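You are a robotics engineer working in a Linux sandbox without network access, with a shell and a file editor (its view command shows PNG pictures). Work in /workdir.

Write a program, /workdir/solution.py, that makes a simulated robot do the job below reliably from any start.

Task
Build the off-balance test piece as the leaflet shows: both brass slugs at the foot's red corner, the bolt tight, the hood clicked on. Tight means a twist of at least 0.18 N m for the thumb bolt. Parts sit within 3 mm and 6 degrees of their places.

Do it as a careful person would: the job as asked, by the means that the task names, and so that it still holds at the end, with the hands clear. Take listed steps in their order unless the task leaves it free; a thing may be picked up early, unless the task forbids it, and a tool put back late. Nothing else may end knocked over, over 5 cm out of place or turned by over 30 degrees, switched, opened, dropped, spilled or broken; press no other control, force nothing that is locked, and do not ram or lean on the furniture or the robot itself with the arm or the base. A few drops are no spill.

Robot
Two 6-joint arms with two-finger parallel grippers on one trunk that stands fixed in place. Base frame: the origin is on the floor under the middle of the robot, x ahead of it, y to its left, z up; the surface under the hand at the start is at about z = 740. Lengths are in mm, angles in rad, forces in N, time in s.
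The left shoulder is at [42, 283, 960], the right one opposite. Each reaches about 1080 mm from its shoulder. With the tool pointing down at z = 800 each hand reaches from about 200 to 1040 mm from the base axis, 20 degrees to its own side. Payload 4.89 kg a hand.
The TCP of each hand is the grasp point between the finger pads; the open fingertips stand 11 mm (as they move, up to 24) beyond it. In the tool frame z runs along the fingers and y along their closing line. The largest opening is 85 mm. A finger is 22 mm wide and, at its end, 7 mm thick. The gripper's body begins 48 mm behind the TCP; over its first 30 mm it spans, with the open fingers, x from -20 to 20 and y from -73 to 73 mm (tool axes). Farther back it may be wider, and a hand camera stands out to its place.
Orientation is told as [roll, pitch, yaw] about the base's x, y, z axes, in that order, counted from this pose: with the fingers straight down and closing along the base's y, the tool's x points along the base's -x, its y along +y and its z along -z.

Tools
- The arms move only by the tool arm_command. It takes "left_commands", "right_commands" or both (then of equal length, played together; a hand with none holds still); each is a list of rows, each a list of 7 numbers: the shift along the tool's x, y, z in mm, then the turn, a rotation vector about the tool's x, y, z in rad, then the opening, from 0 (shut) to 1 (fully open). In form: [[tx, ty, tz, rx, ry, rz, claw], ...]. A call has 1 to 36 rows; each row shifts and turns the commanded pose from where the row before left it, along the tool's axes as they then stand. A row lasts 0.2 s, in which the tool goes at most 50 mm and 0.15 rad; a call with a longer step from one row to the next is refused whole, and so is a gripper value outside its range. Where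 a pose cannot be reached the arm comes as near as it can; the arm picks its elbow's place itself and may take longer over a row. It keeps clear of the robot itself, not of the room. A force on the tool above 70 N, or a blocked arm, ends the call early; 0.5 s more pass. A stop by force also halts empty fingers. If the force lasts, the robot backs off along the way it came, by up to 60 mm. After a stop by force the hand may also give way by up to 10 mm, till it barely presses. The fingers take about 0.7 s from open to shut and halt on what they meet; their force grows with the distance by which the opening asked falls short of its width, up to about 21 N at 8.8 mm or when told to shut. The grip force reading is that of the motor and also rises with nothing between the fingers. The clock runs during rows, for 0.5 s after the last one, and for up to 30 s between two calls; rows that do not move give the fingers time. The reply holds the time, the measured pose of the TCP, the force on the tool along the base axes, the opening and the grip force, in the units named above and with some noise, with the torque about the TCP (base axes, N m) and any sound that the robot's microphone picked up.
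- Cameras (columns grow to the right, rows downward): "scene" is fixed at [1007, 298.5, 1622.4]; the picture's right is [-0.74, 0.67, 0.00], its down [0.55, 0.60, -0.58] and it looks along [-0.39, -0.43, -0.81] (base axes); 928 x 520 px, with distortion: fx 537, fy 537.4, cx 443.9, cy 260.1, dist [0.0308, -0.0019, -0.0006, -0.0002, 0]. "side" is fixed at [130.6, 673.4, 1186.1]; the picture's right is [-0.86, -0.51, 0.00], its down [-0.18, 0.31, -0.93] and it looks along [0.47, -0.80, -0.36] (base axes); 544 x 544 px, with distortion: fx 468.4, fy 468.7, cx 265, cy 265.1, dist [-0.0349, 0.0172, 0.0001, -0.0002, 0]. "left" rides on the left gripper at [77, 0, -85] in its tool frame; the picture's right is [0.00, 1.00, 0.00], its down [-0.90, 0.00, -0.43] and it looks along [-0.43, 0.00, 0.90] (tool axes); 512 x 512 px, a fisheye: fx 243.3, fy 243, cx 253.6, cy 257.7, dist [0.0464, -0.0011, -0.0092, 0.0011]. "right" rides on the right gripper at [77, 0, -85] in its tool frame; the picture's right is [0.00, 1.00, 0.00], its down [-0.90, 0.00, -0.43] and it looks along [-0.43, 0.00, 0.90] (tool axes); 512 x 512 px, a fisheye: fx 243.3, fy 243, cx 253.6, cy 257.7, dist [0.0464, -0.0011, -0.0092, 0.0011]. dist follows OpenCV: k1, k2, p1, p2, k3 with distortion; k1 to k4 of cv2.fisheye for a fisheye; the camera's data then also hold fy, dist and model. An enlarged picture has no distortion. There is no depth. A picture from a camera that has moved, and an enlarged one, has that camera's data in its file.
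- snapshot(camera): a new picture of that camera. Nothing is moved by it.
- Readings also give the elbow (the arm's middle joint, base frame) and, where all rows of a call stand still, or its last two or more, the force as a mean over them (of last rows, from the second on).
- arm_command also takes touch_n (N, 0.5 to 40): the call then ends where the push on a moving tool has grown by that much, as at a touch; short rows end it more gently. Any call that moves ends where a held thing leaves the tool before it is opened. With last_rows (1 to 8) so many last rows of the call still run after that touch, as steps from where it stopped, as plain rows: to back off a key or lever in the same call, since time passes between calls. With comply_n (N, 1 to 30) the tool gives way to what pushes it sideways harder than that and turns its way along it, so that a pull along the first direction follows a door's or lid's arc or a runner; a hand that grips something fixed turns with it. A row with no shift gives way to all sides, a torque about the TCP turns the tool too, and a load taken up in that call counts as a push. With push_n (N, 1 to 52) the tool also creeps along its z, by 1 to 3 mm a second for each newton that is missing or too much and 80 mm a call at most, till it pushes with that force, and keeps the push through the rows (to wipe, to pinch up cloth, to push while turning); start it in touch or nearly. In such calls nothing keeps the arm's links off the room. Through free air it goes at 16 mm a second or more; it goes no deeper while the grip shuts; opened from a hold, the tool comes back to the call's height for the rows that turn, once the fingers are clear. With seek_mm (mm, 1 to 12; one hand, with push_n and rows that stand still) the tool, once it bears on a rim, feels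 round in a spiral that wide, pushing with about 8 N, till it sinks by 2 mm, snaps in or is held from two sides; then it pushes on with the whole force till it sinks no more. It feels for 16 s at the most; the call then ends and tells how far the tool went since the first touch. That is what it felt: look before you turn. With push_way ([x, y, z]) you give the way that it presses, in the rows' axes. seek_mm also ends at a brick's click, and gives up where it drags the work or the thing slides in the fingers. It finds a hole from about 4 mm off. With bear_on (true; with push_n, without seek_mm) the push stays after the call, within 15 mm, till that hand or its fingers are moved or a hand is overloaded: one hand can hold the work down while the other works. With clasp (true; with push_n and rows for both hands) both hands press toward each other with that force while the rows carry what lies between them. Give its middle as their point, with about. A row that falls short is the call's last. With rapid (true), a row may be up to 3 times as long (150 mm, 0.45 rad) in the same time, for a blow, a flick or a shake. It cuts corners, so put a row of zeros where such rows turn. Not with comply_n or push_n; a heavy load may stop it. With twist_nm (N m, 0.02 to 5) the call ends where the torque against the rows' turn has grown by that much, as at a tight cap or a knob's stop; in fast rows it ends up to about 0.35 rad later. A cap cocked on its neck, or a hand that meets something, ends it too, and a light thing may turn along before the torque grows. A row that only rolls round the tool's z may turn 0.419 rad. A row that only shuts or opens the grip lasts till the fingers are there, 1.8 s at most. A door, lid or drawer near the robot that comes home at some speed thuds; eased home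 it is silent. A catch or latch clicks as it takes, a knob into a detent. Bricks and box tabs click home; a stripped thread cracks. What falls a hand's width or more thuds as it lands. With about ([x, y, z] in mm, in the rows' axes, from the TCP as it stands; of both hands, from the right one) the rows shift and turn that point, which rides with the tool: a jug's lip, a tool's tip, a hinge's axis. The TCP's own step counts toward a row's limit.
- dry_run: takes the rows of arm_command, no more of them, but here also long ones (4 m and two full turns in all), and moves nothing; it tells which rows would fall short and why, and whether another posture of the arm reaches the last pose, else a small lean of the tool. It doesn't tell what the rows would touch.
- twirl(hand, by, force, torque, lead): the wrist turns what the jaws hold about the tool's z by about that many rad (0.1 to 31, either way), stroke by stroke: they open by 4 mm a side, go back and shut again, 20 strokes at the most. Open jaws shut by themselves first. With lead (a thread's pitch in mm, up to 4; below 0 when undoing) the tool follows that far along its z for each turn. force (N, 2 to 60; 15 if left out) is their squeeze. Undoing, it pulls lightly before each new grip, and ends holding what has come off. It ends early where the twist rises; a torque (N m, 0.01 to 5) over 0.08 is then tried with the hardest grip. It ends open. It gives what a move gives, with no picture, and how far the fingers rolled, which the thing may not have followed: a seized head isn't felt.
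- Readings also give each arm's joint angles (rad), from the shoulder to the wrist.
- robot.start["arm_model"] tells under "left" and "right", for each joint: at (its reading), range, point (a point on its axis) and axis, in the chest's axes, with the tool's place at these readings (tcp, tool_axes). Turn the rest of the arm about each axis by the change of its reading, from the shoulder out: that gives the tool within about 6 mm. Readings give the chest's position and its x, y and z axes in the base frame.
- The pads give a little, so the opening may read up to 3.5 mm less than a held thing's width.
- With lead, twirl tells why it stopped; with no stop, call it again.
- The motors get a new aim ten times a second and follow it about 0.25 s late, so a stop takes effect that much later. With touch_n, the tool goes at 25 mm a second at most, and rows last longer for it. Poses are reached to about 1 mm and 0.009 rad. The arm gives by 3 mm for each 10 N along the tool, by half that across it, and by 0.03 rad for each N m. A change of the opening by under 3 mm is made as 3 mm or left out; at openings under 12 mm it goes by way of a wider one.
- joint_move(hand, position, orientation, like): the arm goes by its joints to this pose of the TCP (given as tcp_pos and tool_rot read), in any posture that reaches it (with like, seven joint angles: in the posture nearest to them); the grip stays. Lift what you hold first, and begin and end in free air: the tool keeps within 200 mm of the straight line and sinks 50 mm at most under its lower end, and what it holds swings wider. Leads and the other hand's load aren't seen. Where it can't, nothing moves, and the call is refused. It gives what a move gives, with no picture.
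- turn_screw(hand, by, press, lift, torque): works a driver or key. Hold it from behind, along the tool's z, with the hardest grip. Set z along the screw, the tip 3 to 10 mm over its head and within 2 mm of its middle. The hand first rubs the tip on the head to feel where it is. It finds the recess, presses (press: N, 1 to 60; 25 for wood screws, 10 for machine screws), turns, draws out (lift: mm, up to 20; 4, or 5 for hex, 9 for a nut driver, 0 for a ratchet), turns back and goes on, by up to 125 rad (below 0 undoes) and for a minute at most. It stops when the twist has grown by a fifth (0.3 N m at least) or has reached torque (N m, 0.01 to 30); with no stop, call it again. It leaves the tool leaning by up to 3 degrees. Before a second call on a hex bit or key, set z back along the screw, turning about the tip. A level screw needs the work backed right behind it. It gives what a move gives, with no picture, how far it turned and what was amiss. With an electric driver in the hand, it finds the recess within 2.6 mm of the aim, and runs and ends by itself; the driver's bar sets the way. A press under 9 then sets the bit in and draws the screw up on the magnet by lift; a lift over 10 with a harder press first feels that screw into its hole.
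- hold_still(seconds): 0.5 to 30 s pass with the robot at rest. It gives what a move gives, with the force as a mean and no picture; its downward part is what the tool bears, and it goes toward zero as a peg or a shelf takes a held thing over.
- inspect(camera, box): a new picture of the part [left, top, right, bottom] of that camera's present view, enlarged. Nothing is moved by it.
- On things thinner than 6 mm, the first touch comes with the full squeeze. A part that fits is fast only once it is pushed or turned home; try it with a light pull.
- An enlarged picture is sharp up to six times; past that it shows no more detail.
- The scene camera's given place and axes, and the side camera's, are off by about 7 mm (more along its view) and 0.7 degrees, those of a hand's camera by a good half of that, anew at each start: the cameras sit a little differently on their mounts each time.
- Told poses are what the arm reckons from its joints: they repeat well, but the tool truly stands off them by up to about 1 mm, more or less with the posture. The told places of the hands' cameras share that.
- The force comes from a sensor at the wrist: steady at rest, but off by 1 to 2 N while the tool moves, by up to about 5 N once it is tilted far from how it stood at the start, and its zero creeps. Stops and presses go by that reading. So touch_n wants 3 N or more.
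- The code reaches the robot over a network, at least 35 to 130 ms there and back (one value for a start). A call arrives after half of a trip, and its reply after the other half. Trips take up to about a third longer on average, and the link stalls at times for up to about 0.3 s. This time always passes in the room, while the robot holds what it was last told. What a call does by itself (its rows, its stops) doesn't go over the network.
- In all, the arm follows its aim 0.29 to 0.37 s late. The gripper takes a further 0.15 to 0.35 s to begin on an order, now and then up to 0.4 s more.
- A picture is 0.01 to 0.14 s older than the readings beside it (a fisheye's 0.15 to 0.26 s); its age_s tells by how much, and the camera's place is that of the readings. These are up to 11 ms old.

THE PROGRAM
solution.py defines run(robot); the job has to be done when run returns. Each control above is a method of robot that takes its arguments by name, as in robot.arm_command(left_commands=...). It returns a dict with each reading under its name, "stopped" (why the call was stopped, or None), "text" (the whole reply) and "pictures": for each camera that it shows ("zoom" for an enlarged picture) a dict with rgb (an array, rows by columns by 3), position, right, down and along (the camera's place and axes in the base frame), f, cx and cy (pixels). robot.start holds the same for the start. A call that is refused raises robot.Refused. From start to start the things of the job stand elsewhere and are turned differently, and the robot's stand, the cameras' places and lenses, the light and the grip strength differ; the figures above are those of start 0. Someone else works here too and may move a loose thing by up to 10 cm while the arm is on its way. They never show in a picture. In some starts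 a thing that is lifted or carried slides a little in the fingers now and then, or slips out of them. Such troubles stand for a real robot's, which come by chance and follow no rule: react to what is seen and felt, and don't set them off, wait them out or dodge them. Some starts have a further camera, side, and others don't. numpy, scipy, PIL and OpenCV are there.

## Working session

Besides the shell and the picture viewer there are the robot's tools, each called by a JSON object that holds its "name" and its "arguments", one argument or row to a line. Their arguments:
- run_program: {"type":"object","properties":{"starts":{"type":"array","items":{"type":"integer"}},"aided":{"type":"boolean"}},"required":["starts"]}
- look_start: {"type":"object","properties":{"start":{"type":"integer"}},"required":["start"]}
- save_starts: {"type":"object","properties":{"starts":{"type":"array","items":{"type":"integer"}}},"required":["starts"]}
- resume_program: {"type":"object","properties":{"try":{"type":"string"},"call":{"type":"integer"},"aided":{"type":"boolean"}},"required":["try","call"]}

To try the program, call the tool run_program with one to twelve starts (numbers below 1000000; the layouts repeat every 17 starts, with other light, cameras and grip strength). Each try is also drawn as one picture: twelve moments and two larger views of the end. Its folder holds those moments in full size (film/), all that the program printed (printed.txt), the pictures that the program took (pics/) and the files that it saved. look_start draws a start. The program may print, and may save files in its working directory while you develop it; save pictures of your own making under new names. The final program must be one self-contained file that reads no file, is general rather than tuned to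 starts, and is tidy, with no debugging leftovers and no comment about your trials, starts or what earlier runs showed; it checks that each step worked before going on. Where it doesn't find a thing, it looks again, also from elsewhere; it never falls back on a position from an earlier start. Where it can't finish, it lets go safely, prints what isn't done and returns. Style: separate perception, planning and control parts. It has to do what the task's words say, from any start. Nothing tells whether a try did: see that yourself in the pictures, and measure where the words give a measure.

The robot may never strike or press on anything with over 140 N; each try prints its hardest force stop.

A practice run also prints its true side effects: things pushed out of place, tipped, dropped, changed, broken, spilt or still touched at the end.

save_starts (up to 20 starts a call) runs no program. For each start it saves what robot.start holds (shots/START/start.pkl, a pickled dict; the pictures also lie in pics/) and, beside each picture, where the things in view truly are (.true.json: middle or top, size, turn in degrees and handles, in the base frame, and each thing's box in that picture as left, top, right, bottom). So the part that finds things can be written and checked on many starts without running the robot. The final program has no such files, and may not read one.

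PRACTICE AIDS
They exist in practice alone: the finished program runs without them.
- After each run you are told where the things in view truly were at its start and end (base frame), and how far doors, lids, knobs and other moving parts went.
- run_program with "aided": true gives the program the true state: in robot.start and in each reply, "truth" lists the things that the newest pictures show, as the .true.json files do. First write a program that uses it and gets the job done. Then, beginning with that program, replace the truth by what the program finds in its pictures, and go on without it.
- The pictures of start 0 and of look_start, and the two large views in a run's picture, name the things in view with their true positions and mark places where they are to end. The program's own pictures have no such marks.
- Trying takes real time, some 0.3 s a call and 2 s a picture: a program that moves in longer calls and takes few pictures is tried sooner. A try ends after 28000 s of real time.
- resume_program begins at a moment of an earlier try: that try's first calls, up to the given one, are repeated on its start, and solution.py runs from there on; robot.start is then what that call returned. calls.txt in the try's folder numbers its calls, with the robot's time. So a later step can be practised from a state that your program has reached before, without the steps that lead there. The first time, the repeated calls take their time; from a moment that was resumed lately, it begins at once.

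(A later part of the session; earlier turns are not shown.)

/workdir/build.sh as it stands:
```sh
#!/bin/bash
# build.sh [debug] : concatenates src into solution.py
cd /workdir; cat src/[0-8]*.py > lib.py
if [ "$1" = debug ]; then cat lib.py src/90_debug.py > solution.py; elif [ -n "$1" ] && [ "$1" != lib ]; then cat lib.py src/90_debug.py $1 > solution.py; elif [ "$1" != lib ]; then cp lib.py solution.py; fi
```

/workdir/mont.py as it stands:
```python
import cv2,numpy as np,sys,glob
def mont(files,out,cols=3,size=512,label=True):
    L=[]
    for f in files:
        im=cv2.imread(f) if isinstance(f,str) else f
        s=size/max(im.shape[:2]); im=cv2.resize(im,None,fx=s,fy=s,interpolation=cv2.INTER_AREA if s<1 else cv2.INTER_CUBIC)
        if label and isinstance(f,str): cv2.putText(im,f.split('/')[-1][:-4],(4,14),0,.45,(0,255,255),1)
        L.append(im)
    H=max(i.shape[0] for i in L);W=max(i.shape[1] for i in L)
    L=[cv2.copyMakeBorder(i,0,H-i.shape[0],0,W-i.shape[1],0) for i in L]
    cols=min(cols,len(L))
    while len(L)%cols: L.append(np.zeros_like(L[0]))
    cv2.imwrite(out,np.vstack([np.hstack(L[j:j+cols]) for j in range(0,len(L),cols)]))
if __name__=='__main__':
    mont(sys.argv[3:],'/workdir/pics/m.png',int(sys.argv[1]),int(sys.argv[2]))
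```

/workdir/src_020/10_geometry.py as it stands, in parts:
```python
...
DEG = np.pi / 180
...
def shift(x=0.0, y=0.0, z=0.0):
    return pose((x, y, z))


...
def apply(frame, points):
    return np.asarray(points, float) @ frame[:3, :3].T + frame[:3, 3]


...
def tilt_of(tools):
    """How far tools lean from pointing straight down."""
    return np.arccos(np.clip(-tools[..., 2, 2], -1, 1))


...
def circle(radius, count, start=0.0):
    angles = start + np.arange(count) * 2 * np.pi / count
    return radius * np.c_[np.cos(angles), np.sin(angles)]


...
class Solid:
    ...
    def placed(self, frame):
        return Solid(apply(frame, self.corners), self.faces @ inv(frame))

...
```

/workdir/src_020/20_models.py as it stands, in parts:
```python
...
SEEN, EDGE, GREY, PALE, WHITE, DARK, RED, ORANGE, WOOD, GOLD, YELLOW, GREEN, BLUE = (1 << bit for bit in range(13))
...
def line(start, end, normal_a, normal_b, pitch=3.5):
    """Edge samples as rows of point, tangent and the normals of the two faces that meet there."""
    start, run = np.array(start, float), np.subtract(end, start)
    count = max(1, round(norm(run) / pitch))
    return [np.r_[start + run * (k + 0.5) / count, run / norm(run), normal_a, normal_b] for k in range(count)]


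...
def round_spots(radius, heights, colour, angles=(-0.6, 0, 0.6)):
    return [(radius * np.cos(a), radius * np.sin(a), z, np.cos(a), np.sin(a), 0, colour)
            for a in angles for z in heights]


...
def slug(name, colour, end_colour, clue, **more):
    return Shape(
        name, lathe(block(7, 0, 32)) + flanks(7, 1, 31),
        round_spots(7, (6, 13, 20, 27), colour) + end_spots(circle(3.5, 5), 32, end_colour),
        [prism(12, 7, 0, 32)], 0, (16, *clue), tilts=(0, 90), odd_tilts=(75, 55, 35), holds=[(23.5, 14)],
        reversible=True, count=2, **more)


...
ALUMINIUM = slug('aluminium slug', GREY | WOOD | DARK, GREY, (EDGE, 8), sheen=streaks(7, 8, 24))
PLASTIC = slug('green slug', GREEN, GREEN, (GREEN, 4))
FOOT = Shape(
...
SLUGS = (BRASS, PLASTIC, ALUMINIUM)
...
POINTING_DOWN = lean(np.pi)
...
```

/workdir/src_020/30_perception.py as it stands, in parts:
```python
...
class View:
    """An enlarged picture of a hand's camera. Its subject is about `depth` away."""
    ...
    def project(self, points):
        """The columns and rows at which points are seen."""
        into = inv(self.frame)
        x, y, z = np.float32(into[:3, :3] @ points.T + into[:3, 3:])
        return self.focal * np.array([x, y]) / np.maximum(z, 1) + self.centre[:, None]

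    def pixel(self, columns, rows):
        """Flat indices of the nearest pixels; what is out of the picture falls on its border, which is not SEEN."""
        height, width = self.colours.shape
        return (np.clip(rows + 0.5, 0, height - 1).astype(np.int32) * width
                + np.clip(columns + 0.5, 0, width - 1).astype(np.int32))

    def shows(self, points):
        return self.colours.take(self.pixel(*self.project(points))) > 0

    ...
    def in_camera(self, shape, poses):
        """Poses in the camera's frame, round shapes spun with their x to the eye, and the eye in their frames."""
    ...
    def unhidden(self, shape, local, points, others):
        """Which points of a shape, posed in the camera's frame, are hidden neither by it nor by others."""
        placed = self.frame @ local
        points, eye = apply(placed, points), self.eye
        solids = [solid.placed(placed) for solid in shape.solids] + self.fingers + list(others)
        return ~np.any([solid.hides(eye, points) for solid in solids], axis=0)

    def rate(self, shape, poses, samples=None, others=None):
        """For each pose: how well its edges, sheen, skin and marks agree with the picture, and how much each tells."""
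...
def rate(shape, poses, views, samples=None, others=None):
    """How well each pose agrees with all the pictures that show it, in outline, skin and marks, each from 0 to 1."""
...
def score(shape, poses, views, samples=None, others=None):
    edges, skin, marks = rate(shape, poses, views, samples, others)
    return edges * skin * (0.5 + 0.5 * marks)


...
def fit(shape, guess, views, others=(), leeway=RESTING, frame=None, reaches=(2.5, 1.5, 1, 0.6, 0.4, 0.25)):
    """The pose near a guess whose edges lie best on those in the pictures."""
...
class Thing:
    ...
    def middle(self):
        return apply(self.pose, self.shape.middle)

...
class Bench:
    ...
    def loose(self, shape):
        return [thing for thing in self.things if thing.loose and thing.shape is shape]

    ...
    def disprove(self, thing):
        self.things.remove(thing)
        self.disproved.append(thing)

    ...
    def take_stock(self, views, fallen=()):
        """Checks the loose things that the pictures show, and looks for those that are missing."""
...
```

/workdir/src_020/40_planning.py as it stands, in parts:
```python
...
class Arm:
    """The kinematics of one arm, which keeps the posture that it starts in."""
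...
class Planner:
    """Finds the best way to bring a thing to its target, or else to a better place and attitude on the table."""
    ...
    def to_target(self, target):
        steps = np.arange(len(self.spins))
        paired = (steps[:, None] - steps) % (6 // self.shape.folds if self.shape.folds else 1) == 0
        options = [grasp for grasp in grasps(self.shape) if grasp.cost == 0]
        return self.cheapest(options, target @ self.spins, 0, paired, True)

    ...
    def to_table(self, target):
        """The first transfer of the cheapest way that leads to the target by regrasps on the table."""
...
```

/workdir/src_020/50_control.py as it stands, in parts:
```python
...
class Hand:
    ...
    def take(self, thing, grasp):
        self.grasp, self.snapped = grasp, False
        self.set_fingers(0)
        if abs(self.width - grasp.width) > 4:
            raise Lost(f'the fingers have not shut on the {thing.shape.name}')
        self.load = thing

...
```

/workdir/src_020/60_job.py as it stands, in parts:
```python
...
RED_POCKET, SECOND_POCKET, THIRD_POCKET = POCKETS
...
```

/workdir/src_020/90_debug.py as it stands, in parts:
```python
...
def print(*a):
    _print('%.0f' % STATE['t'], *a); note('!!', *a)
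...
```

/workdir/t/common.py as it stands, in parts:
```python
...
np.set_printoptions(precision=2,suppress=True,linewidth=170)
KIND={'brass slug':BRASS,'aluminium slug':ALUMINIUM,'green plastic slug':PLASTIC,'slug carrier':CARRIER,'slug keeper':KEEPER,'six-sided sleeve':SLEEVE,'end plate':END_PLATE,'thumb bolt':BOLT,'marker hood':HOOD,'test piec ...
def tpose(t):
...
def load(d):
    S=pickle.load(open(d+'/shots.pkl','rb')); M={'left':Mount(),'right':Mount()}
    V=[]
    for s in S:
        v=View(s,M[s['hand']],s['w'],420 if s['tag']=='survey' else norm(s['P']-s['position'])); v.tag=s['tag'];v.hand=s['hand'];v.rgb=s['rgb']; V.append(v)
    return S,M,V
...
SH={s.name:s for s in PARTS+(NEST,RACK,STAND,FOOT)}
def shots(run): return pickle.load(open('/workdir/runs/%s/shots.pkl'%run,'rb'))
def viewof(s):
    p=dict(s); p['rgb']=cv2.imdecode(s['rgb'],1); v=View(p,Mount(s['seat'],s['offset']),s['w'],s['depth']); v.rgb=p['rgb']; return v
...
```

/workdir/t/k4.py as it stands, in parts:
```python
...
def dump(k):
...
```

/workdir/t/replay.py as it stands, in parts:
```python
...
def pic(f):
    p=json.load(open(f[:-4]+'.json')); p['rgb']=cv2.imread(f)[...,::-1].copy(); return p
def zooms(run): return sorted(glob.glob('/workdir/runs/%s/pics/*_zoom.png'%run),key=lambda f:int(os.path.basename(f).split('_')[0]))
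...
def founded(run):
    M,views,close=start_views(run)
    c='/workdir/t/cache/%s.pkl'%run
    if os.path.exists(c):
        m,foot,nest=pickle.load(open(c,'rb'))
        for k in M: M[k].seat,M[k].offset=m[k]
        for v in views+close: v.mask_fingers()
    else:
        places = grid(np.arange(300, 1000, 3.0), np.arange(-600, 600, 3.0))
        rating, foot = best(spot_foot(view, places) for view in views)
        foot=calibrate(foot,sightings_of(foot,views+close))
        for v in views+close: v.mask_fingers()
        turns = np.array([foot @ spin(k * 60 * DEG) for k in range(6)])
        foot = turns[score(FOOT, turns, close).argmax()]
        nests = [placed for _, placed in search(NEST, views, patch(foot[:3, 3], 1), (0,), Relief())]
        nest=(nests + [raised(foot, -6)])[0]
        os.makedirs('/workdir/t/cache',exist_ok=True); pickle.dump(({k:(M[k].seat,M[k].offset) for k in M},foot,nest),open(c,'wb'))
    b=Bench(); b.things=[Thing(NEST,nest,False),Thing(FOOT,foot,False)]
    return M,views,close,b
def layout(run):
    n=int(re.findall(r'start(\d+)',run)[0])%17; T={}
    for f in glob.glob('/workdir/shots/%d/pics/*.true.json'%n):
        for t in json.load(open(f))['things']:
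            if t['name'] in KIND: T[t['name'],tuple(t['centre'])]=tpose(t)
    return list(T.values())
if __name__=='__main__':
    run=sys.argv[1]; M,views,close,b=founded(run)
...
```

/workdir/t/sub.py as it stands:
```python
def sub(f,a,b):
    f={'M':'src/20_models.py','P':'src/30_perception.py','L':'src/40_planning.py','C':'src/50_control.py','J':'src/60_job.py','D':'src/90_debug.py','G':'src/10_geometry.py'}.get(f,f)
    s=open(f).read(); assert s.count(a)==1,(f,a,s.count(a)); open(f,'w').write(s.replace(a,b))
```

View /workdir/pics/m.png

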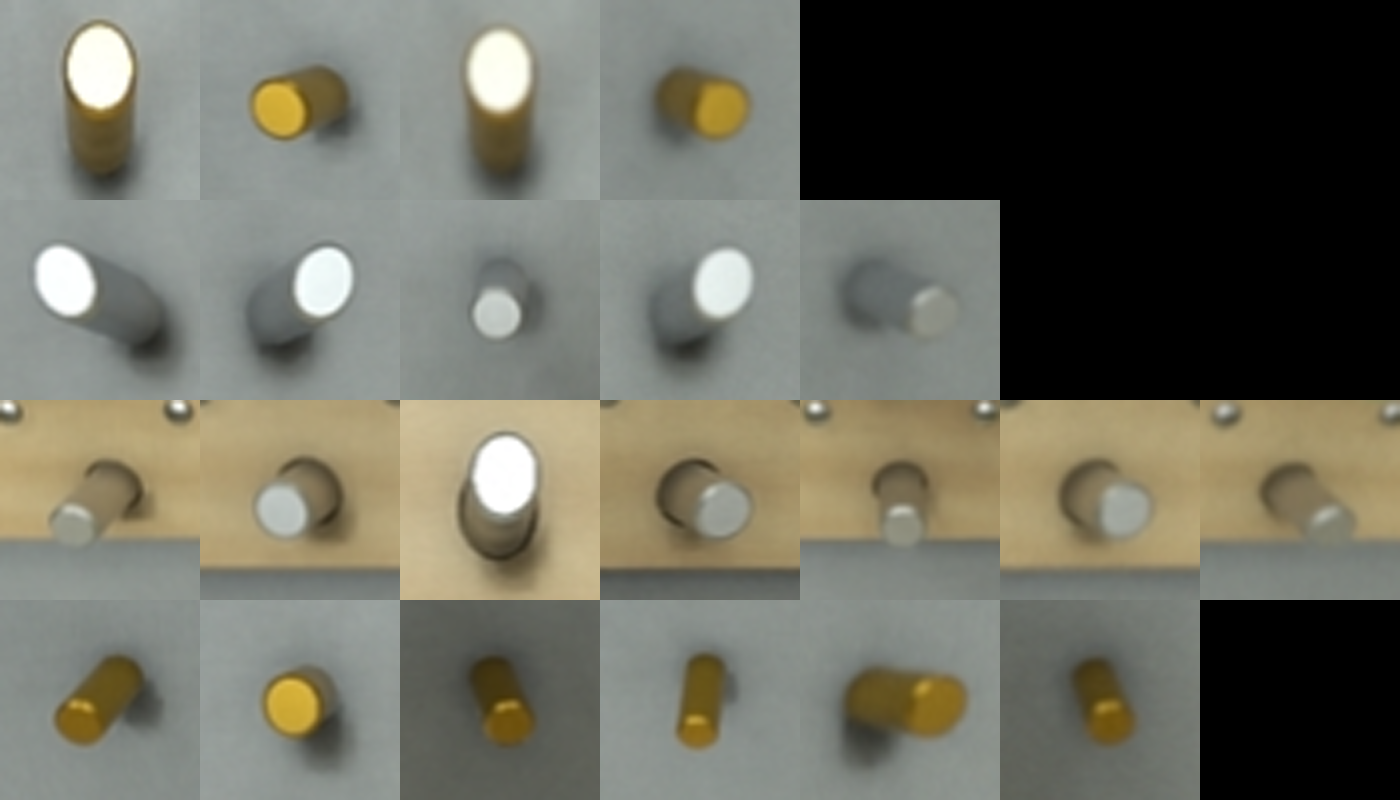

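```bash
cd /workdir && cat > t/col1.py <<'E'
"""Collects raw and normalised colours on the true slugs in the survey pictures of many runs."""
from replay import *
def normal(image,scale):
    image=cv2.GaussianBlur(np.float32(image),(0,0),0.5*scale)
    small = cv2.resize(image, (64, 64), interpolation=cv2.INTER_AREA)
    tinge, brightness = np.ptp(small, axis=2) / (small.max(2) + 1), small.mean(2)
    plain = (tinge <= max(0.25, np.percentile(tinge, 20))) & (brightness > 0.5 * np.percentile(brightness, 70))
    grey = np.median(small[plain] if plain.any() else small.reshape(-1, 3), axis=0) + 1
    light = np.uint8(np.where(plain, 100 * (small / grey).mean(2), 100).clip(40, 250))
    light = cv2.medianBlur(np.pad(light, 32, 'reflect'), min(63, int(9 * scale) * 2 + 1))[32:-32, 32:-32]
    hue, tint, value = cv2.split(cv2.cvtColor(image / grey, cv2.COLOR_RGB2HSV))
    value = value / cv2.resize(np.float32(light) / 100, value.shape[::-1])
    return np.dstack([image,hue,tint,value])
def calibrated(run):
    c='/workdir/t/cache/%s.pkl'%run
    if not os.path.exists(c) and os.path.exists('/workdir/runs/%s/shots.pkl'%run):
        S=shots(run); m={}
        for s in S[22:]: m[s['hand']]=(s['seat'],s['offset'])
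        if len(m)==2:
            th={n:p for n,p,l in S[22]['things']}
            os.makedirs('/workdir/t/cache',exist_ok=True); pickle.dump((m,th['foot'],th['nest']),open(c,'wb'))
    return founded(run)
def samples(sh,T,v,others):
    (l,),(eye,)=v.in_camera(sh,T[None]); r=sh.skin
    P=apply(l,r[:,:3]); fr=(r[:,3:6]*(eye-r[:,:3])).sum(1)>.25*P[:,2]
    U=v.focal*P[:,:2]/P[:,2:]+v.centre; ix=v.pixel(U[:,0],U[:,1])
    ok=fr&(v.colours.take(ix)>0)&v.unhidden(sh,l,r[:,:3],others)
    return np.c_[abs(r[:,5]),r[:,2],normal(v.rgb,v.scale).reshape(-1,6)[ix]][ok]
ALL=[r.split('/')[-1] for r in sorted(glob.glob('/workdir/runs/01[4-9]_start*')+glob.glob('/workdir/runs/02*_start*'))]
if __name__=='__main__':
    k=int(sys.argv[1]); out=[]
    for run in ALL[k::2]:
        try: M,views,close,b=calibrated(run)
        except Exception as e: print(run,repr(e)); continue
        L=layout(run); things=[Thing(sh,T) for sh,T in L]
        for t in things:
            if t.shape in SLUGS:
                vs=[v for v in views if v.shows(t.middle[None])[0]]; o=[s for u in things if u is not t for s in u.solids]
                T=fit(t.shape,t.pose,vs,o)
                out.append(dict(run=run,kind=t.shape.name,at=t.middle,T=T,edges=rate(t.shape,T[None],vs,others=o)[0,0],S=[samples(t.shape,T,v,o) for v in vs],
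                    crops=[cv2.getRectSubPix(v.rgb[...,::-1].copy(),(50,50),tuple(map(float,v.project(t.middle[None])[:,0]))) for v in vs]))
    pickle.dump(out,open('/workdir/t/col%d.pkl'%k,'wb'))
E
export OMP_NUM_THREADS=1 PYTHONPATH=$PYTHONPATH:t; time (python3 t/col1.py 0 & python3 t/col1.py 1; wait)
```

```text
real	2m25.295s
user	4m30.374s
sys	0m3.344s
```

```bash
cd /workdir && cat > t/col2.py <<'E'
from common import *
D=sum((pickle.load(open('/workdir/t/col%d.pkl'%k,'rb')) for k in (0,1)),[])
print(len(D), len({d['run'] for d in D}))
D=[d for d in D if d['edges']>.25]; print(len(D))
W,H=700,450; ims=[]
for end in (0,1):
  for ax in ('tint-value','tint-hue'):
    im=np.full((H,W,3),255,np.uint8)
    for d in D:
        c={'brass slug':(0,140,230),'aluminium slug':(200,60,0) if d['at'][2]<758 else (200,0,200),'green slug':(0,160,0)}[d['kind']]
        for S in d['S']:
            S=S[S[:,0].round()==end]
            if len(S)<2: continue
            h,t,v=np.median(S[:,5:],0)
            y=v/2.6 if ax=='tint-value' else h/180
            cv2.circle(im,(int(t*W),int(H-y*H)),1,c,-1)
    for t in np.arange(0,1,.1): cv2.line(im,(int(t*W),H),(int(t*W),H-12),(0,0,0),1)
    for y in (np.arange(0,2.6,.5)/2.6 if ax=='tint-value' else np.arange(0,180,10)/180): cv2.line(im,(0,int(H-y*H)),(12,int(H-y*H)),(0,0,0),1)
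    cv2.putText(im,('side ','end ')[end]+ax,(300,20),0,.7,(0,0,0),1); cv2.rectangle(im,(0,0),(W-1,H-1),(0,0,0)); ims.append(im)
mont(ims,'/workdir/pics/m.png',2,700)
E
PYTHONPATH=$PYTHONPATH:t python3 t/col2.py
```

```text
480 80
475
```

View /workdir/pics/m.png

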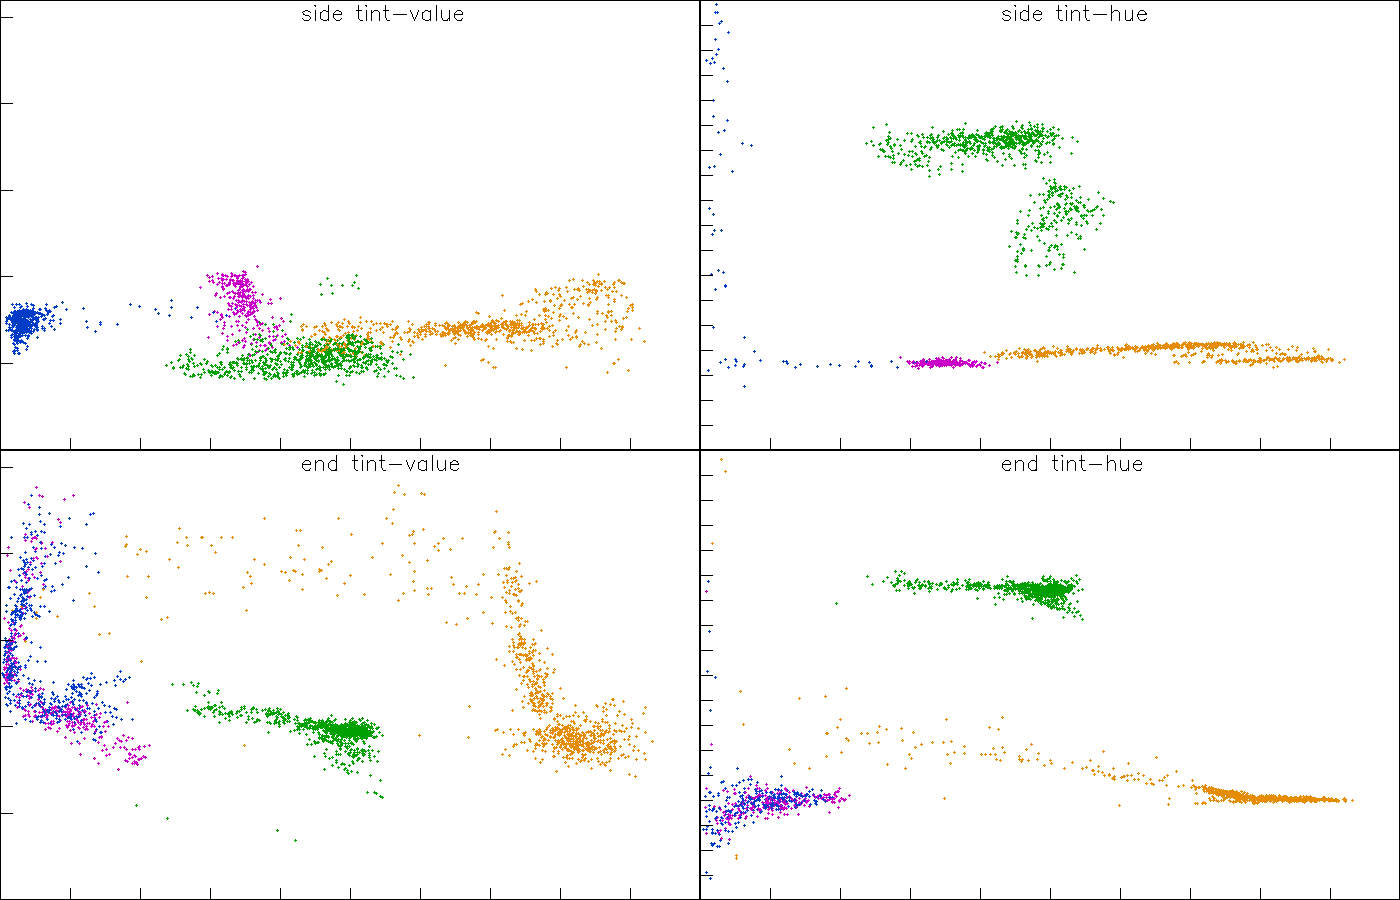

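```bash
cd /workdir && cat > t/r115.py <<'E'
from replay import *
run='020_start115'; M,views,close,b=founded(run); b.take_stock(views)
F=zooms(run); foot=b.things[1].pose
A=b.loose(ALUMINIUM); A[0].pose=foot@shift(*SECOND_POCKET,14); A[0].loose=False; b.disprove(A[1])
P=[pic(f) for f in F[22:37]]
for i,p in enumerate(P): print(22+i,p['position'],p['f'])
V=[View(p,M['right'],85,350) for p in P[9:12]]
b.take_stock(V,{ALUMINIUM})
for t in b.things: print(t.shape.name,t.middle,t.loose,'%.0f'%(tilt_of(t.pose)/DEG))
st=pickle.load(open('/workdir/shots/13/start.pkl','rb'))
arms={Arm(s,st):shift(450,550*k,1050)@POINTING_DOWN for s,k in (('left',1),('right',-1))}
tg=foot@shift(*THIRD_POCKET,14)
for t in b.loose(ALUMINIUM):
    p=Planner(b,t,arms); print(t.middle,p.to_target(tg) is not None,p.to_table(tg) is not None)
mont([p['rgb'][...,::-1].copy() for p in P[:12]],'/workdir/pics/m.png',4,350)
E
OMP_NUM_THREADS=1 PYTHONPATH=$PYTHONPATH:t python3 t/r115.py
```

```text
22 [478.1, 187.7, 913.3] 991.2
23 [541.6, -3.1, 921.7] 729.8
24 [541.9, -3.5, 932.0] 1296.6
25 [362.7, 0.2, 912.1] 1027.1
26 [507.2, -62.9, 934.0] 764.0
27 [508.2, -62.5, 933.3] 1356.8
28 [634.3, 106.4, 993.7] 1420.9
29 [424.6, -43.0, 993.7] 1420.9
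30 [635.1, -190.4, 995.7] 1418.8
31 [656.8, 90.2, 1054.1] 433.7
32 [430.1, -42.5, 1054.3] 433.5
33 [657.2, -173.0, 1053.9] 432.7
34 [393.6, 390.2, 1134.4] 357.3
35 [553.5, 520.0, 1134.8] 359.0
36 [713.0, 390.1, 1135.1] 359.9
nest [594.95 -49.63 747.  ] False 0
foot [594.88 -49.54 762.  ] False 0
rack [604.64 150.29 746.  ] False 0
bolt stand [ 725.35 -219.61  762.5 ] False 0
sleeve [753.48 -98.97 781.3 ] True 0
carrier [467.42 -79.76 758.3 ] True 0
hood [ 509.23 -351.57  753.5 ] True 0
keeper [690.79  -2.26 749.37] True 0
end plate [ 560.15 -217.46  750.39] True 0
bolt [ 652.84 -301.85  748.77] True 84
brass slug [745.64  81.58 756.  ] True 0
green slug [494.57  25.68 756.  ] True 0
green slug [579.49 150.67 761.  ] True 0
aluminium slug [608.13 -41.88 776.  ] False 0
brass slug [581.97 -41.99 776.  ] True 0
aluminium slug [629.16 150.43 761.  ] True 0
[629.16 150.43 761.  ] False False
```

View /workdir/pics/m.png

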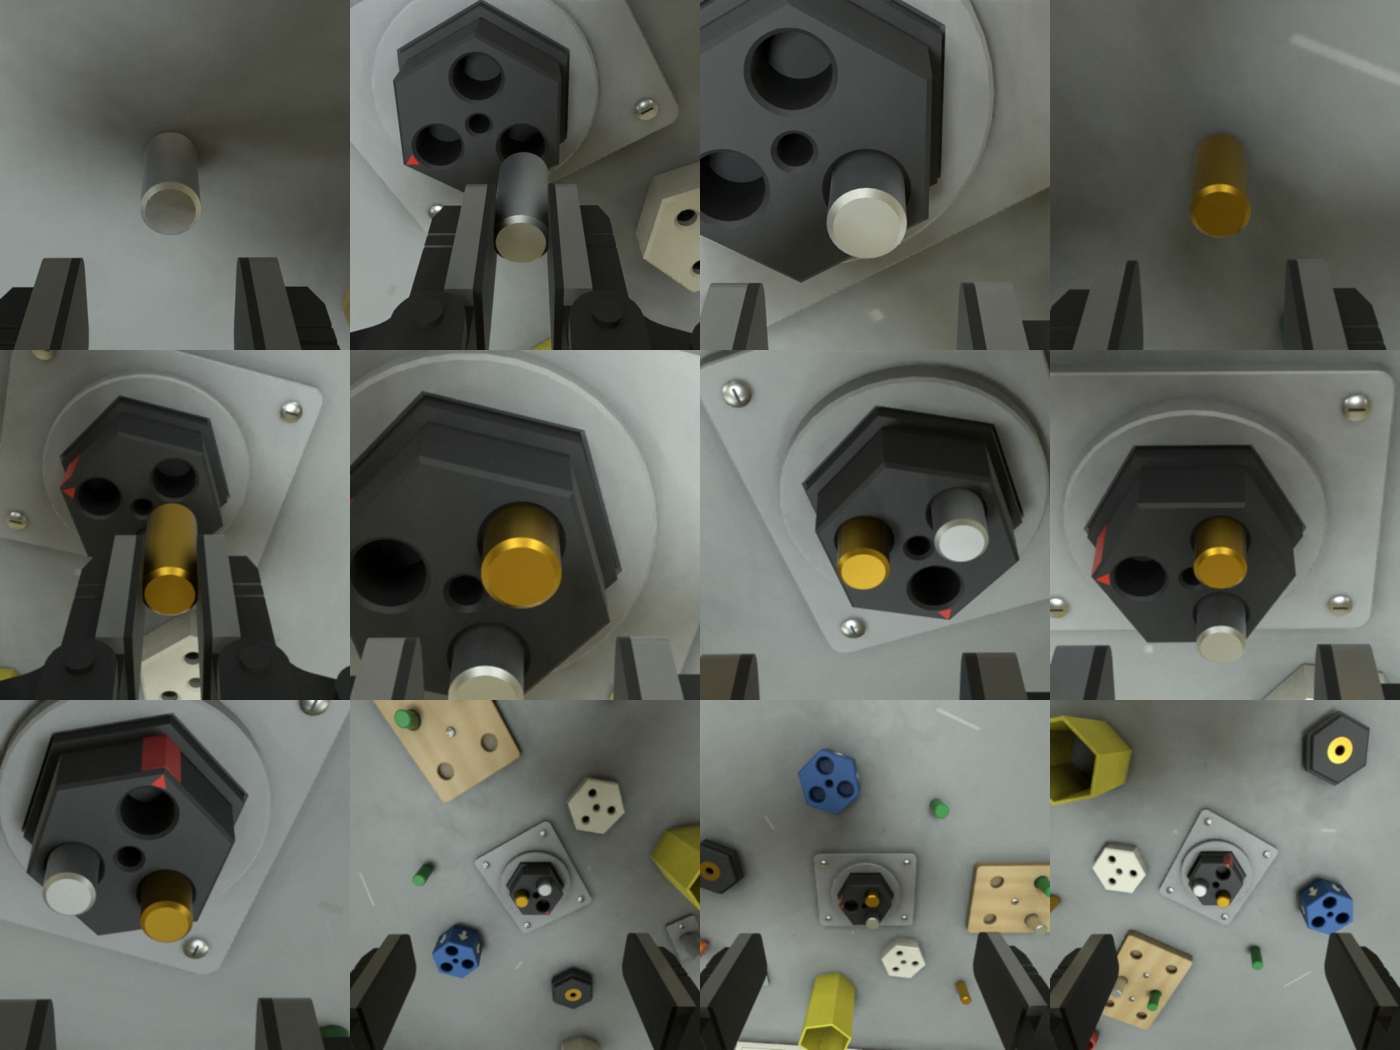

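```bash
cd /workdir && cat > t/col3.py <<'E'
"""Colour samples of slugs in close looks and confirm pictures of debug runs."""
from col1 import *
k=int(sys.argv[1]); out=[]
for run in ALL[k::2]:
    if not os.path.exists('/workdir/runs/%s/shots.pkl'%run): continue
    S=shots(run)
    for i,s in enumerate(S[:-1]):
        if s['tag'] not in ('look_closely','confirm'): continue
        v=None
        after=S[i+1]['things'] if s['tag']=='look_closely' else S[min(i+1,len(S)-1)]['things']
        for n,T,loose in after:
            if SH.get(n) not in SLUGS or loose!=(s['tag']=='look_closely'): continue
            if any(n==m and np.allclose(T,U) and l==loose for m,U,l in s['things']): continue
            v=v or viewof(s); sh=SH[n]; m=apply(T,sh.middle)
            if not v.shows(m[None])[0] or norm(m-v.eye)>260: continue
            o=[x for a,U,l in after if U is not T for x in Thing(SH[a],U).solids]
            e=rate(sh,T[None],[v],others=o)[0,0]
            kind=n
            if s.get('truth'):
                near=[t for t in s['truth'] if 'slug' in t['name'] and t['name'].endswith('slug') and norm(np.array(t['centre'])-m)<6]
                kind=KIND[near[0]['name']].name if near else ('none' if s['tag']=='look_closely' else n)
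            out.append(dict(run=run,i=i,tag=s['tag'],kind=kind,label=n,at=m,T=T,edges=e,S=[samples(sh,T,v,o)],
                crops=[cv2.resize(cv2.getRectSubPix(v.rgb[...,::-1].copy(),(int(50*v.scale),)*2,tuple(map(float,v.project(m[None])[:,0]))),(100,100),interpolation=cv2.INTER_AREA)]))
pickle.dump(out,open('/workdir/t/colc%d.pkl'%k,'wb'))
E
export OMP_NUM_THREADS=1 PYTHONPATH=$PYTHONPATH:t; time (python3 t/col3.py 0 & python3 t/col3.py 1; wait)
cat > t/col4.py <<'E'
from common import *
import collections
D=[d for d in sum((pickle.load(open('/workdir/t/col%d.pkl'%k,'rb')) for k in (0,1)),[]) if d['edges']>.25]
for d in D: d['tag']='survey'
D+=sum((pickle.load(open('/workdir/t/colc%d.pkl'%k,'rb')) for k in (0,1)),[])
def classes(S,T):
    end,z,r,g,b,hue,tint,value=S.T
    hued=lambda lo,hi,l: ((hue-lo)%360<hi-lo)&(tint>l)&(tint*value>.08)
    grey=(tint<.22)&(value>.5); dark=(value<.68)&(tint*value<.14); wood=hued(22,46,.2)&(tint<.6)
    gold=hued(28,52,.55); yellow=hued(46,66,np.where(value>1.7,.15,.45))
    if T is None: return np.where(end>.5,gold|yellow,gold),np.where(end>.5,grey,grey|wood|dark)
    amber=hued(28,52,T)
    return np.where(end>.5,amber|yellow,amber),np.where(end>.5,grey,grey|(wood&~amber)|dark)
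if __name__=='__main__':
  for T in (None,.38,.42,.46):
    print('T',T); G=collections.defaultdict(list)
    for d in D:
        S=np.vstack(d['S'])
        if len(S)<2 or d['kind'] not in ('brass slug','aluminium slug'): continue
        b,a=[x.mean() for x in classes(S,T)]
        G[d['tag'],d['kind'],'lying' if abs(d['T'][2,2])<.9 else 'up'].append((b,a,b-a))
    for k in sorted(G):
        x=np.array(G[k]); print(k,len(x),'brass',np.percentile(x[:,0],[0,5,50,95,100]),'alu',np.percentile(x[:,1],[0,5,50,95,100]),'diff',np.percentile(x[:,2],[0,100]))
E
python3 t/col4.py
```

```text
T None
('confirm', 'aluminium slug', 'up') 115 brass [0. 0. 0. 0. 0.] alu [1. 1. 1. 1. 1.] diff [-1. -1.]
('confirm', 'brass slug', 'up') 111 brass [0.45 0.45 0.73 1.   1.  ] alu [0.   0.   0.45 0.55 0.55] diff [-0.09  0.91]
('look_closely', 'aluminium slug', 'lying') 25 brass [0. 0. 0. 0. 0.] alu [0.62 0.91 1.   1.   1.  ] diff [-1.   -0.62]
('look_closely', 'aluminium slug', 'up') 139 brass [0.   0.   0.   0.   0.06] alu [0.71 0.88 1.   1.   1.  ] diff [-1.   -0.71]
('look_closely', 'brass slug', 'lying') 11 brass [0.67 0.79 1.   1.   1.  ] alu [0.   0.   0.   0.06 0.11] diff [0.67 1.  ]
('look_closely', 'brass slug', 'up') 120 brass [0.65 0.76 1.   1.   1.  ] alu [0.   0.   0.18 0.47 0.53] diff [0.12 1.  ]
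('survey', 'aluminium slug', 'up') 160 brass [0.   0.   0.   0.   0.05] alu [0.98 0.99 1.   1.   1.  ] diff [-1.   -0.95]
('survey', 'brass slug', 'up') 160 brass [0.28 0.45 0.9  1.   1.  ] alu [0.   0.05 0.14 0.6  0.85] diff [-0.57  1.  ]
T 0.38
('confirm', 'aluminium slug', 'up') 115 brass [0. 0. 0. 0. 0.] alu [1. 1. 1. 1. 1.] diff [-1. -1.]
('confirm', 'brass slug', 'up') 111 brass [0.45 0.45 0.82 1.   1.  ] alu [0.   0.   0.45 0.55 0.55] diff [-0.09  1.  ]
('look_closely', 'aluminium slug', 'lying') 25 brass [0.   0.   0.   0.   0.38] alu [0.62 0.91 1.   1.   1.  ] diff [-1.   -0.23]
('look_closely', 'aluminium slug', 'up') 139 brass [0.   0.   0.   0.18 0.47] alu [0.53 0.76 1.   1.   1.  ] diff [-1.   -0.06]
('look_closely', 'brass slug', 'lying') 11 brass [0.67 0.83 1.   1.   1.  ] alu [0. 0. 0. 0. 0.] diff [0.67 1.  ]
('look_closely', 'brass slug', 'up') 120 brass [1. 1. 1. 1. 1.] alu [0. 0. 0. 0. 0.] diff [1. 1.]
('survey', 'aluminium slug', 'up') 160 brass [0.   0.   0.   0.21 0.27] alu [0.73 0.79 1.   1.   1.  ] diff [-1.   -0.46]
('survey', 'brass slug', 'up') 160 brass [0.71 0.83 0.99 1.   1.  ] alu [0.   0.   0.   0.12 0.27] diff [0.45 1.  ]
T 0.42
('confirm', 'aluminium slug', 'up') 115 brass [0. 0. 0. 0. 0.] alu [1. 1. 1. 1. 1.] diff [-1. -1.]
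('confirm', 'brass slug', 'up') 111 brass [0.45 0.45 0.82 1.   1.  ] alu [0.   0.   0.45 0.55 0.55] diff [-0.09  1.  ]
('look_closely', 'aluminium slug', 'lying') 25 brass [0.   0.   0.   0.   0.08] alu [0.62 0.91 1.   1.   1.  ] diff [-1.   -0.54]
('look_closely', 'aluminium slug', 'up') 139 brass [0.   0.   0.   0.12 0.29] alu [0.71 0.76 1.   1.   1.  ] diff [-1.   -0.41]
('look_closely', 'brass slug', 'lying') 11 brass [0.67 0.83 1.   1.   1.  ] alu [0. 0. 0. 0. 0.] diff [0.67 1.  ]
('look_closely', 'brass slug', 'up') 120 brass [1. 1. 1. 1. 1.] alu [0. 0. 0. 0. 0.] diff [1. 1.]
('survey', 'aluminium slug', 'up') 160 brass [0.   0.   0.   0.1  0.15] alu [0.85 0.9  1.   1.   1.  ] diff [-1.   -0.69]
('survey', 'brass slug', 'up') 160 brass [0.59 0.77 0.98 1.   1.  ] alu [0.   0.   0.02 0.15 0.36] diff [0.24 1.  ]
T 0.46
('confirm', 'aluminium slug', 'up') 115 brass [0. 0. 0. 0. 0.] alu [1. 1. 1. 1. 1.] diff [-1. -1.]
('confirm', 'brass slug', 'up') 111 brass [0.45 0.45 0.73 1.   1.  ] alu [0.   0.   0.45 0.55 0.55] diff [-0.09  1.  ]
('look_closely', 'aluminium slug', 'lying') 25 brass [0. 0. 0. 0. 0.] alu [0.62 0.91 1.   1.   1.  ] diff [-1.   -0.62]
('look_closely', 'aluminium slug', 'up') 139 brass [0.   0.   0.   0.   0.18] alu [0.71 0.82 1.   1.   1.  ] diff [-1.   -0.65]
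('look_closely', 'brass slug', 'lying') 11 brass [0.67 0.83 1.   1.   1.  ] alu [0. 0. 0. 0. 0.] diff [0.67 1.  ]
('look_closely', 'brass slug', 'up') 120 brass [1. 1. 1. 1. 1.] alu [0. 0. 0. 0. 0.] diff [1. 1.]
('survey', 'aluminium slug', 'up') 160 brass [0.   0.   0.   0.05 0.13] alu [0.87 0.95 1.   1.   1.  ] diff [-1.   -0.73]
('survey', 'brass slug', 'up') 160 brass [0.46 0.67 0.97 1.   1.  ] alu [0.   0.   0.03 0.26 0.49] diff [-0.03  1.  ]
real	0m40.701s
user	1m12.371s
sys	0m3.065s
```

```bash
cd /workdir && cat > t/col5.py <<'E'
from col4 import *
def classes(S,T,dull,glare):
    end,z,r,g,b,hue,tint,value=S.T
    hued=lambda lo,hi,l: ((hue-lo)%360<hi-lo)&(tint>l)&(tint*value>.08)
    grey=(tint<.22)&(value>.5); dark=(value<.68)&(tint*value<.14); wood=hued(22,46,.2)&(tint<.6); pale=(tint<.4)&(value>.62)
    gold=hued(28,52,.55); yellow=hued(46,66,np.where(value>1.7,.15,.45))
    amber=hued(28,52,T); gl=S[:,2:5].max(1)>glare
    return np.where(end>.5,amber|yellow|gl,amber|dark),np.where(end>.5,grey,grey|dark|(wood&~amber if dull else pale))
S=np.vstack([S for d in D if d['kind']=='brass slug' for S in d['S']]); S=S[S[:,0]>.5]
bad=S[~classes(S,.4,1,999)[0]]; print(len(S),len(bad),np.percentile(bad[:,2:5].max(1),[0,10,20,50,100]),np.percentile(bad[:,7],[0,10,20,50,100]))
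for o in ((.4,1,999),(.4,0,999),(.4,1,235),(.4,0,235)):
    print('T',o); G=collections.defaultdict(list)
    for d in D:
        S=np.vstack(d['S'])
        if len(S)<2 or d['kind'] not in ('brass slug','aluminium slug'): continue
        b,a=[x.mean() for x in classes(S,*o)]
        G[d['tag'],d['kind'],'lying' if abs(d['T'][2,2])<.9 else 'up'].append((b,a,b-a))
    for k in sorted(G):
        x=np.array(G[k]); print(k[0][:7],k[1][:3],k[2],len(x),'brass',np.percentile(x[:,0],[0,50,100]),'alu',np.percentile(x[:,1],[0,5,50,100]),'diff',np.percentile(x[:,2],[0,100]))
E
PYTHONPATH=$PYTHONPATH:t python3 t/col5.py
```

```text
5525 147 [ 99.72 236.54 245.22 254.85 255.  ] [0.87 1.5  1.62 1.74 2.17]
T (0.4, 1, 999)
confirm alu up 115 brass [0.   0.27 0.55] alu [1. 1. 1. 1.] diff [-1.   -0.45]
confirm bra up 111 brass [0.73 1.   1.  ] alu [0.   0.   0.45 0.55] diff [0.45 1.  ]
look_cl alu lying 25 brass [0.   0.   0.38] alu [0.62 0.91 1.   1.  ] diff [-1.   -0.23]
look_cl alu up 139 brass [0.   0.   0.71] alu [0.59 0.76 1.   1.  ] diff [-1.   -0.18]
look_cl bra lying 11 brass [0.67 1.   1.  ] alu [0. 0. 0. 0.] diff [0.67 1.  ]
look_cl bra up 120 brass [1. 1. 1.] alu [0. 0. 0. 0.] diff [1. 1.]
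survey alu up 160 brass [0.   0.12 0.35] alu [0.8  0.85 1.   1.  ] diff [-1.  -0.6]
survey bra up 160 brass [0.67 0.99 1.  ] alu [0.   0.   0.01 0.31] diff [0.37 1.  ]
T (0.4, 0, 999)
confirm alu up 115 brass [0.   0.27 0.55] alu [1. 1. 1. 1.] diff [-1.   -0.45]
confirm bra up 111 brass [0.73 1.   1.  ] alu [0.   0.   0.45 0.55] diff [0.45 1.  ]
look_cl alu lying 25 brass [0.   0.   0.38] alu [0.62 1.   1.   1.  ] diff [-1.   -0.23]
look_cl alu up 139 brass [0.   0.   0.71] alu [0.47 0.76 1.   1.  ] diff [-1.   -0.06]
look_cl bra lying 11 brass [0.67 1.   1.  ] alu [0.   0.   0.   0.25] diff [0.42 1.  ]
look_cl bra up 120 brass [1. 1. 1.] alu [0. 0. 0. 0.] diff [1. 1.]
survey alu up 160 brass [0.   0.12 0.35] alu [0.72 0.81 1.   1.  ] diff [-1.   -0.58]
survey bra up 160 brass [0.67 0.99 1.  ] alu [0.   0.   0.   0.27] diff [0.41 1.  ]
T (0.4, 1, 235)
confirm alu up 115 brass [0.   0.27 0.55] alu [1. 1. 1. 1.] diff [-1.   -0.45]
confirm bra up 111 brass [0.73 1.   1.  ] alu [0.   0.   0.45 0.55] diff [0.45 1.  ]
look_cl alu lying 25 brass [0.   0.   0.38] alu [0.62 0.91 1.   1.  ] diff [-1.   -0.23]
look_cl alu up 139 brass [0.   0.   0.71] alu [0.59 0.76 1.   1.  ] diff [-1.   -0.18]
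look_cl bra lying 11 brass [0.67 1.   1.  ] alu [0. 0. 0. 0.] diff [0.67 1.  ]
look_cl bra up 120 brass [1. 1. 1.] alu [0. 0. 0. 0.] diff [1. 1.]
survey alu up 160 brass [0.   0.16 1.  ] alu [0.8  0.85 1.   1.  ] diff [-1.  0.]
survey bra up 160 brass [0.77 0.99 1.  ] alu [0.   0.   0.01 0.31] diff [0.55 1.  ]
T (0.4, 0, 235)
confirm alu up 115 brass [0.   0.27 0.55] alu [1. 1. 1. 1.] diff [-1.   -0.45]
confirm bra up 111 brass [0.73 1.   1.  ] alu [0.   0.   0.45 0.55] diff [0.45 1.  ]
look_cl alu lying 25 brass [0.   0.   0.38] alu [0.62 1.   1.   1.  ] diff [-1.   -0.23]
look_cl alu up 139 brass [0.   0.   0.71] alu [0.47 0.76 1.   1.  ] diff [-1.   -0.06]
look_cl bra lying 11 brass [0.67 1.   1.  ] alu [0.   0.   0.   0.25] diff [0.42 1.  ]
look_cl bra up 120 brass [1. 1. 1.] alu [0. 0. 0. 0.] diff [1. 1.]
survey alu up 160 brass [0.   0.16 1.  ] alu [0.72 0.81 1.   1.  ] diff [-1.  0.]
survey bra up 160 brass [0.77 0.99 1.  ] alu [0.   0.   0.   0.27] diff [0.55 1.  ]
```

```bash
cd /workdir && cat t/sub.py && PYTHONPATH=$PYTHONPATH:t python3 - <<'E'
from sub import sub
sub('M',"""SEEN, EDGE, GREY, PALE, WHITE, DARK, RED, ORANGE, WOOD, GOLD, YELLOW, GREEN, BLUE = (1 << bit for bit in range(13))
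""","""SEEN, EDGE, GREY, PALE, WHITE, DARK, RED, ORANGE, WOOD, TAN, AMBER, GOLD, YELLOW, GREEN, BLUE = (
    1 << bit for bit in range(15))
""")
sub('M',"""        round_spots(7, (6, 13, 20, 27), colour) + end_spots""","""        round_spots(7, (6, 13, 20, 27), colour | DARK) + end_spots""")
sub('M',"slug('brass slug', GOLD, GOLD | YELLOW, (GOLD, 4))","slug('brass slug', AMBER, AMBER | YELLOW, (GOLD, 4))")
sub('M',"GREY | WOOD | DARK, GREY,","GREY | TAN, GREY,")
sub('P',"""             GOLD: hued(28, 52, 0.55), YELLOW: hued(46, 66, np.where(value > 1.7, 0.15, 0.45)),
             GREEN: hued(90, 165, 0.2), BLUE: hued(195, 240, 0.3)}""","""             TAN: hued(22, 46, 0.2) & (tint < 0.42), AMBER: hued(28, 52, 0.42), GOLD: hued(28, 52, 0.55),
             YELLOW: hued(46, 66, np.where(value > 1.7, 0.15, 0.45)),
             GREEN: hued(90, 165, 0.2), BLUE: hued(195, 240, 0.3)}""")
sub('P',"""def close_score(shape, placed, views, others):""","""def true_to_kind(shape, placed, views, others):
    \"\"\"Slugs differ in colour alone. Whether the colours at a pose speak for no other kind.\"\"\"
    if shape not in SLUGS:
        return True
    skins = {kind: rate(kind, placed[None], views, others=others)[1, 0] for kind in SLUGS}
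    return skins[shape] > max(skins.values()) - 0.15


def close_score(shape, placed, views, others):""")
sub('P',"""    return edges * min(1.0, 2.5 * skin) * (0.5 + 0.5 * marks)
""","""    return edges * min(1.0, 2.5 * skin) * (0.5 + 0.5 * marks) * true_to_kind(shape, placed, views, others)
""")
sub('P',"""        return score(shape, placed[None], views, others=others)[0]
""","""        return score(shape, placed[None], views, others=others)[0] * true_to_kind(shape, placed, views, others)
""")
E
./build.sh lib
cat > t/col6.py <<'E'
"""Kind margins with the real code on close looks and confirm pictures."""
from common import *
import collections
D=sum((pickle.load(open('/workdir/t/colc%d.pkl'%k,'rb')) for k in (0,1)),[]); G=collections.defaultdict(list); run=None
for d in D:
    if d['run']!=run: run=d['run']; S=shots(run)
    s=S[d['i']]; v=viewof(s); T=d['T']; o=[x for a,U,l in S[d['i']+1]['things'] if not np.allclose(U,T) for x in Thing(SH[a],U).solids]
    sk={k.name:rate(k,T[None],[v],others=o)[1,0] for k in SLUGS}
    if d['kind'] not in sk: print(run,d['i'],d['kind'],d['label'],sk); continue
    G[d['tag'],d['kind'],abs(T[2,2])<.9].append((sk[d['kind']],sk[d['kind']]-max(x for k,x in sk.items() if k!=d['kind']),run,d['i']))
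for k in sorted(G):
    x=sorted(G[k],key=lambda r:r[1]); print(k,len(x),'own min %.2f'%min(r[0] for r in x),['%.2f %s %d'%r[1:] for r in x[:3]])
E
OMP_NUM_THREADS=1 PYTHONPATH=$PYTHONPATH:t python3 t/col6.py
```

```text
def sub(f,a,b):
    f={'M':'src/20_models.py','P':'src/30_perception.py','L':'src/40_planning.py','C':'src/50_control.py','J':'src/60_job.py','D':'src/90_debug.py','G':'src/10_geometry.py'}.get(f,f)
    s=open(f).read(); assert s.count(a)==1,(f,a,s.count(a)); open(f,'w').write(s.replace(a,b))
015_start60 40 none aluminium slug {'brass slug': np.float64(0.02380952651268261), 'green slug': np.float64(0.02380952651268261), 'aluminium slug': np.float64(0.9761904167209825)}
('confirm', 'aluminium slug', np.False_) 115 own min 0.95 ['0.41 014_start43 24', '0.41 014_start48 23', '0.41 015_start61 23']
('confirm', 'brass slug', np.False_) 111 own min 0.70 ['0.41 014_start34 30', '0.41 014_start34 42', '0.41 014_start41 30']
('confirm', 'green slug', np.False_) 111 own min 0.62 ['0.57 015_start57 37', '0.57 015_start62 42', '0.65 014_start34 39']
('look_closely', 'aluminium slug', np.False_) 139 own min 0.70 ['0.22 014_start52 22', '0.28 018_start86 22', '0.28 019_start100 22']
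('look_closely', 'aluminium slug', np.True_) 25 own min 0.61 ['0.44 018_start90 31', '0.84 017_start75 46', '0.87 017_start75 41']
('look_closely', 'brass slug', np.False_) 120 own min 0.97 ['0.95 015_start61 49', '0.95 017_start78 69', '0.95 018_start95 54']
('look_closely', 'brass slug', np.True_) 11 own min 0.66 ['0.63 017_start73 83', '0.95 018_start88 72', '0.95 018_start94 65']
('look_closely', 'green slug', np.False_) 121 own min 0.64 ['0.50 019_start100 37', '0.56 015_start49 37', '0.56 017_start76 44']
('look_closely', 'green slug', np.True_) 27 own min 0.92 ['0.84 015_start59 72', '0.95 017_start80 43', '0.95 018_start88 52']
```

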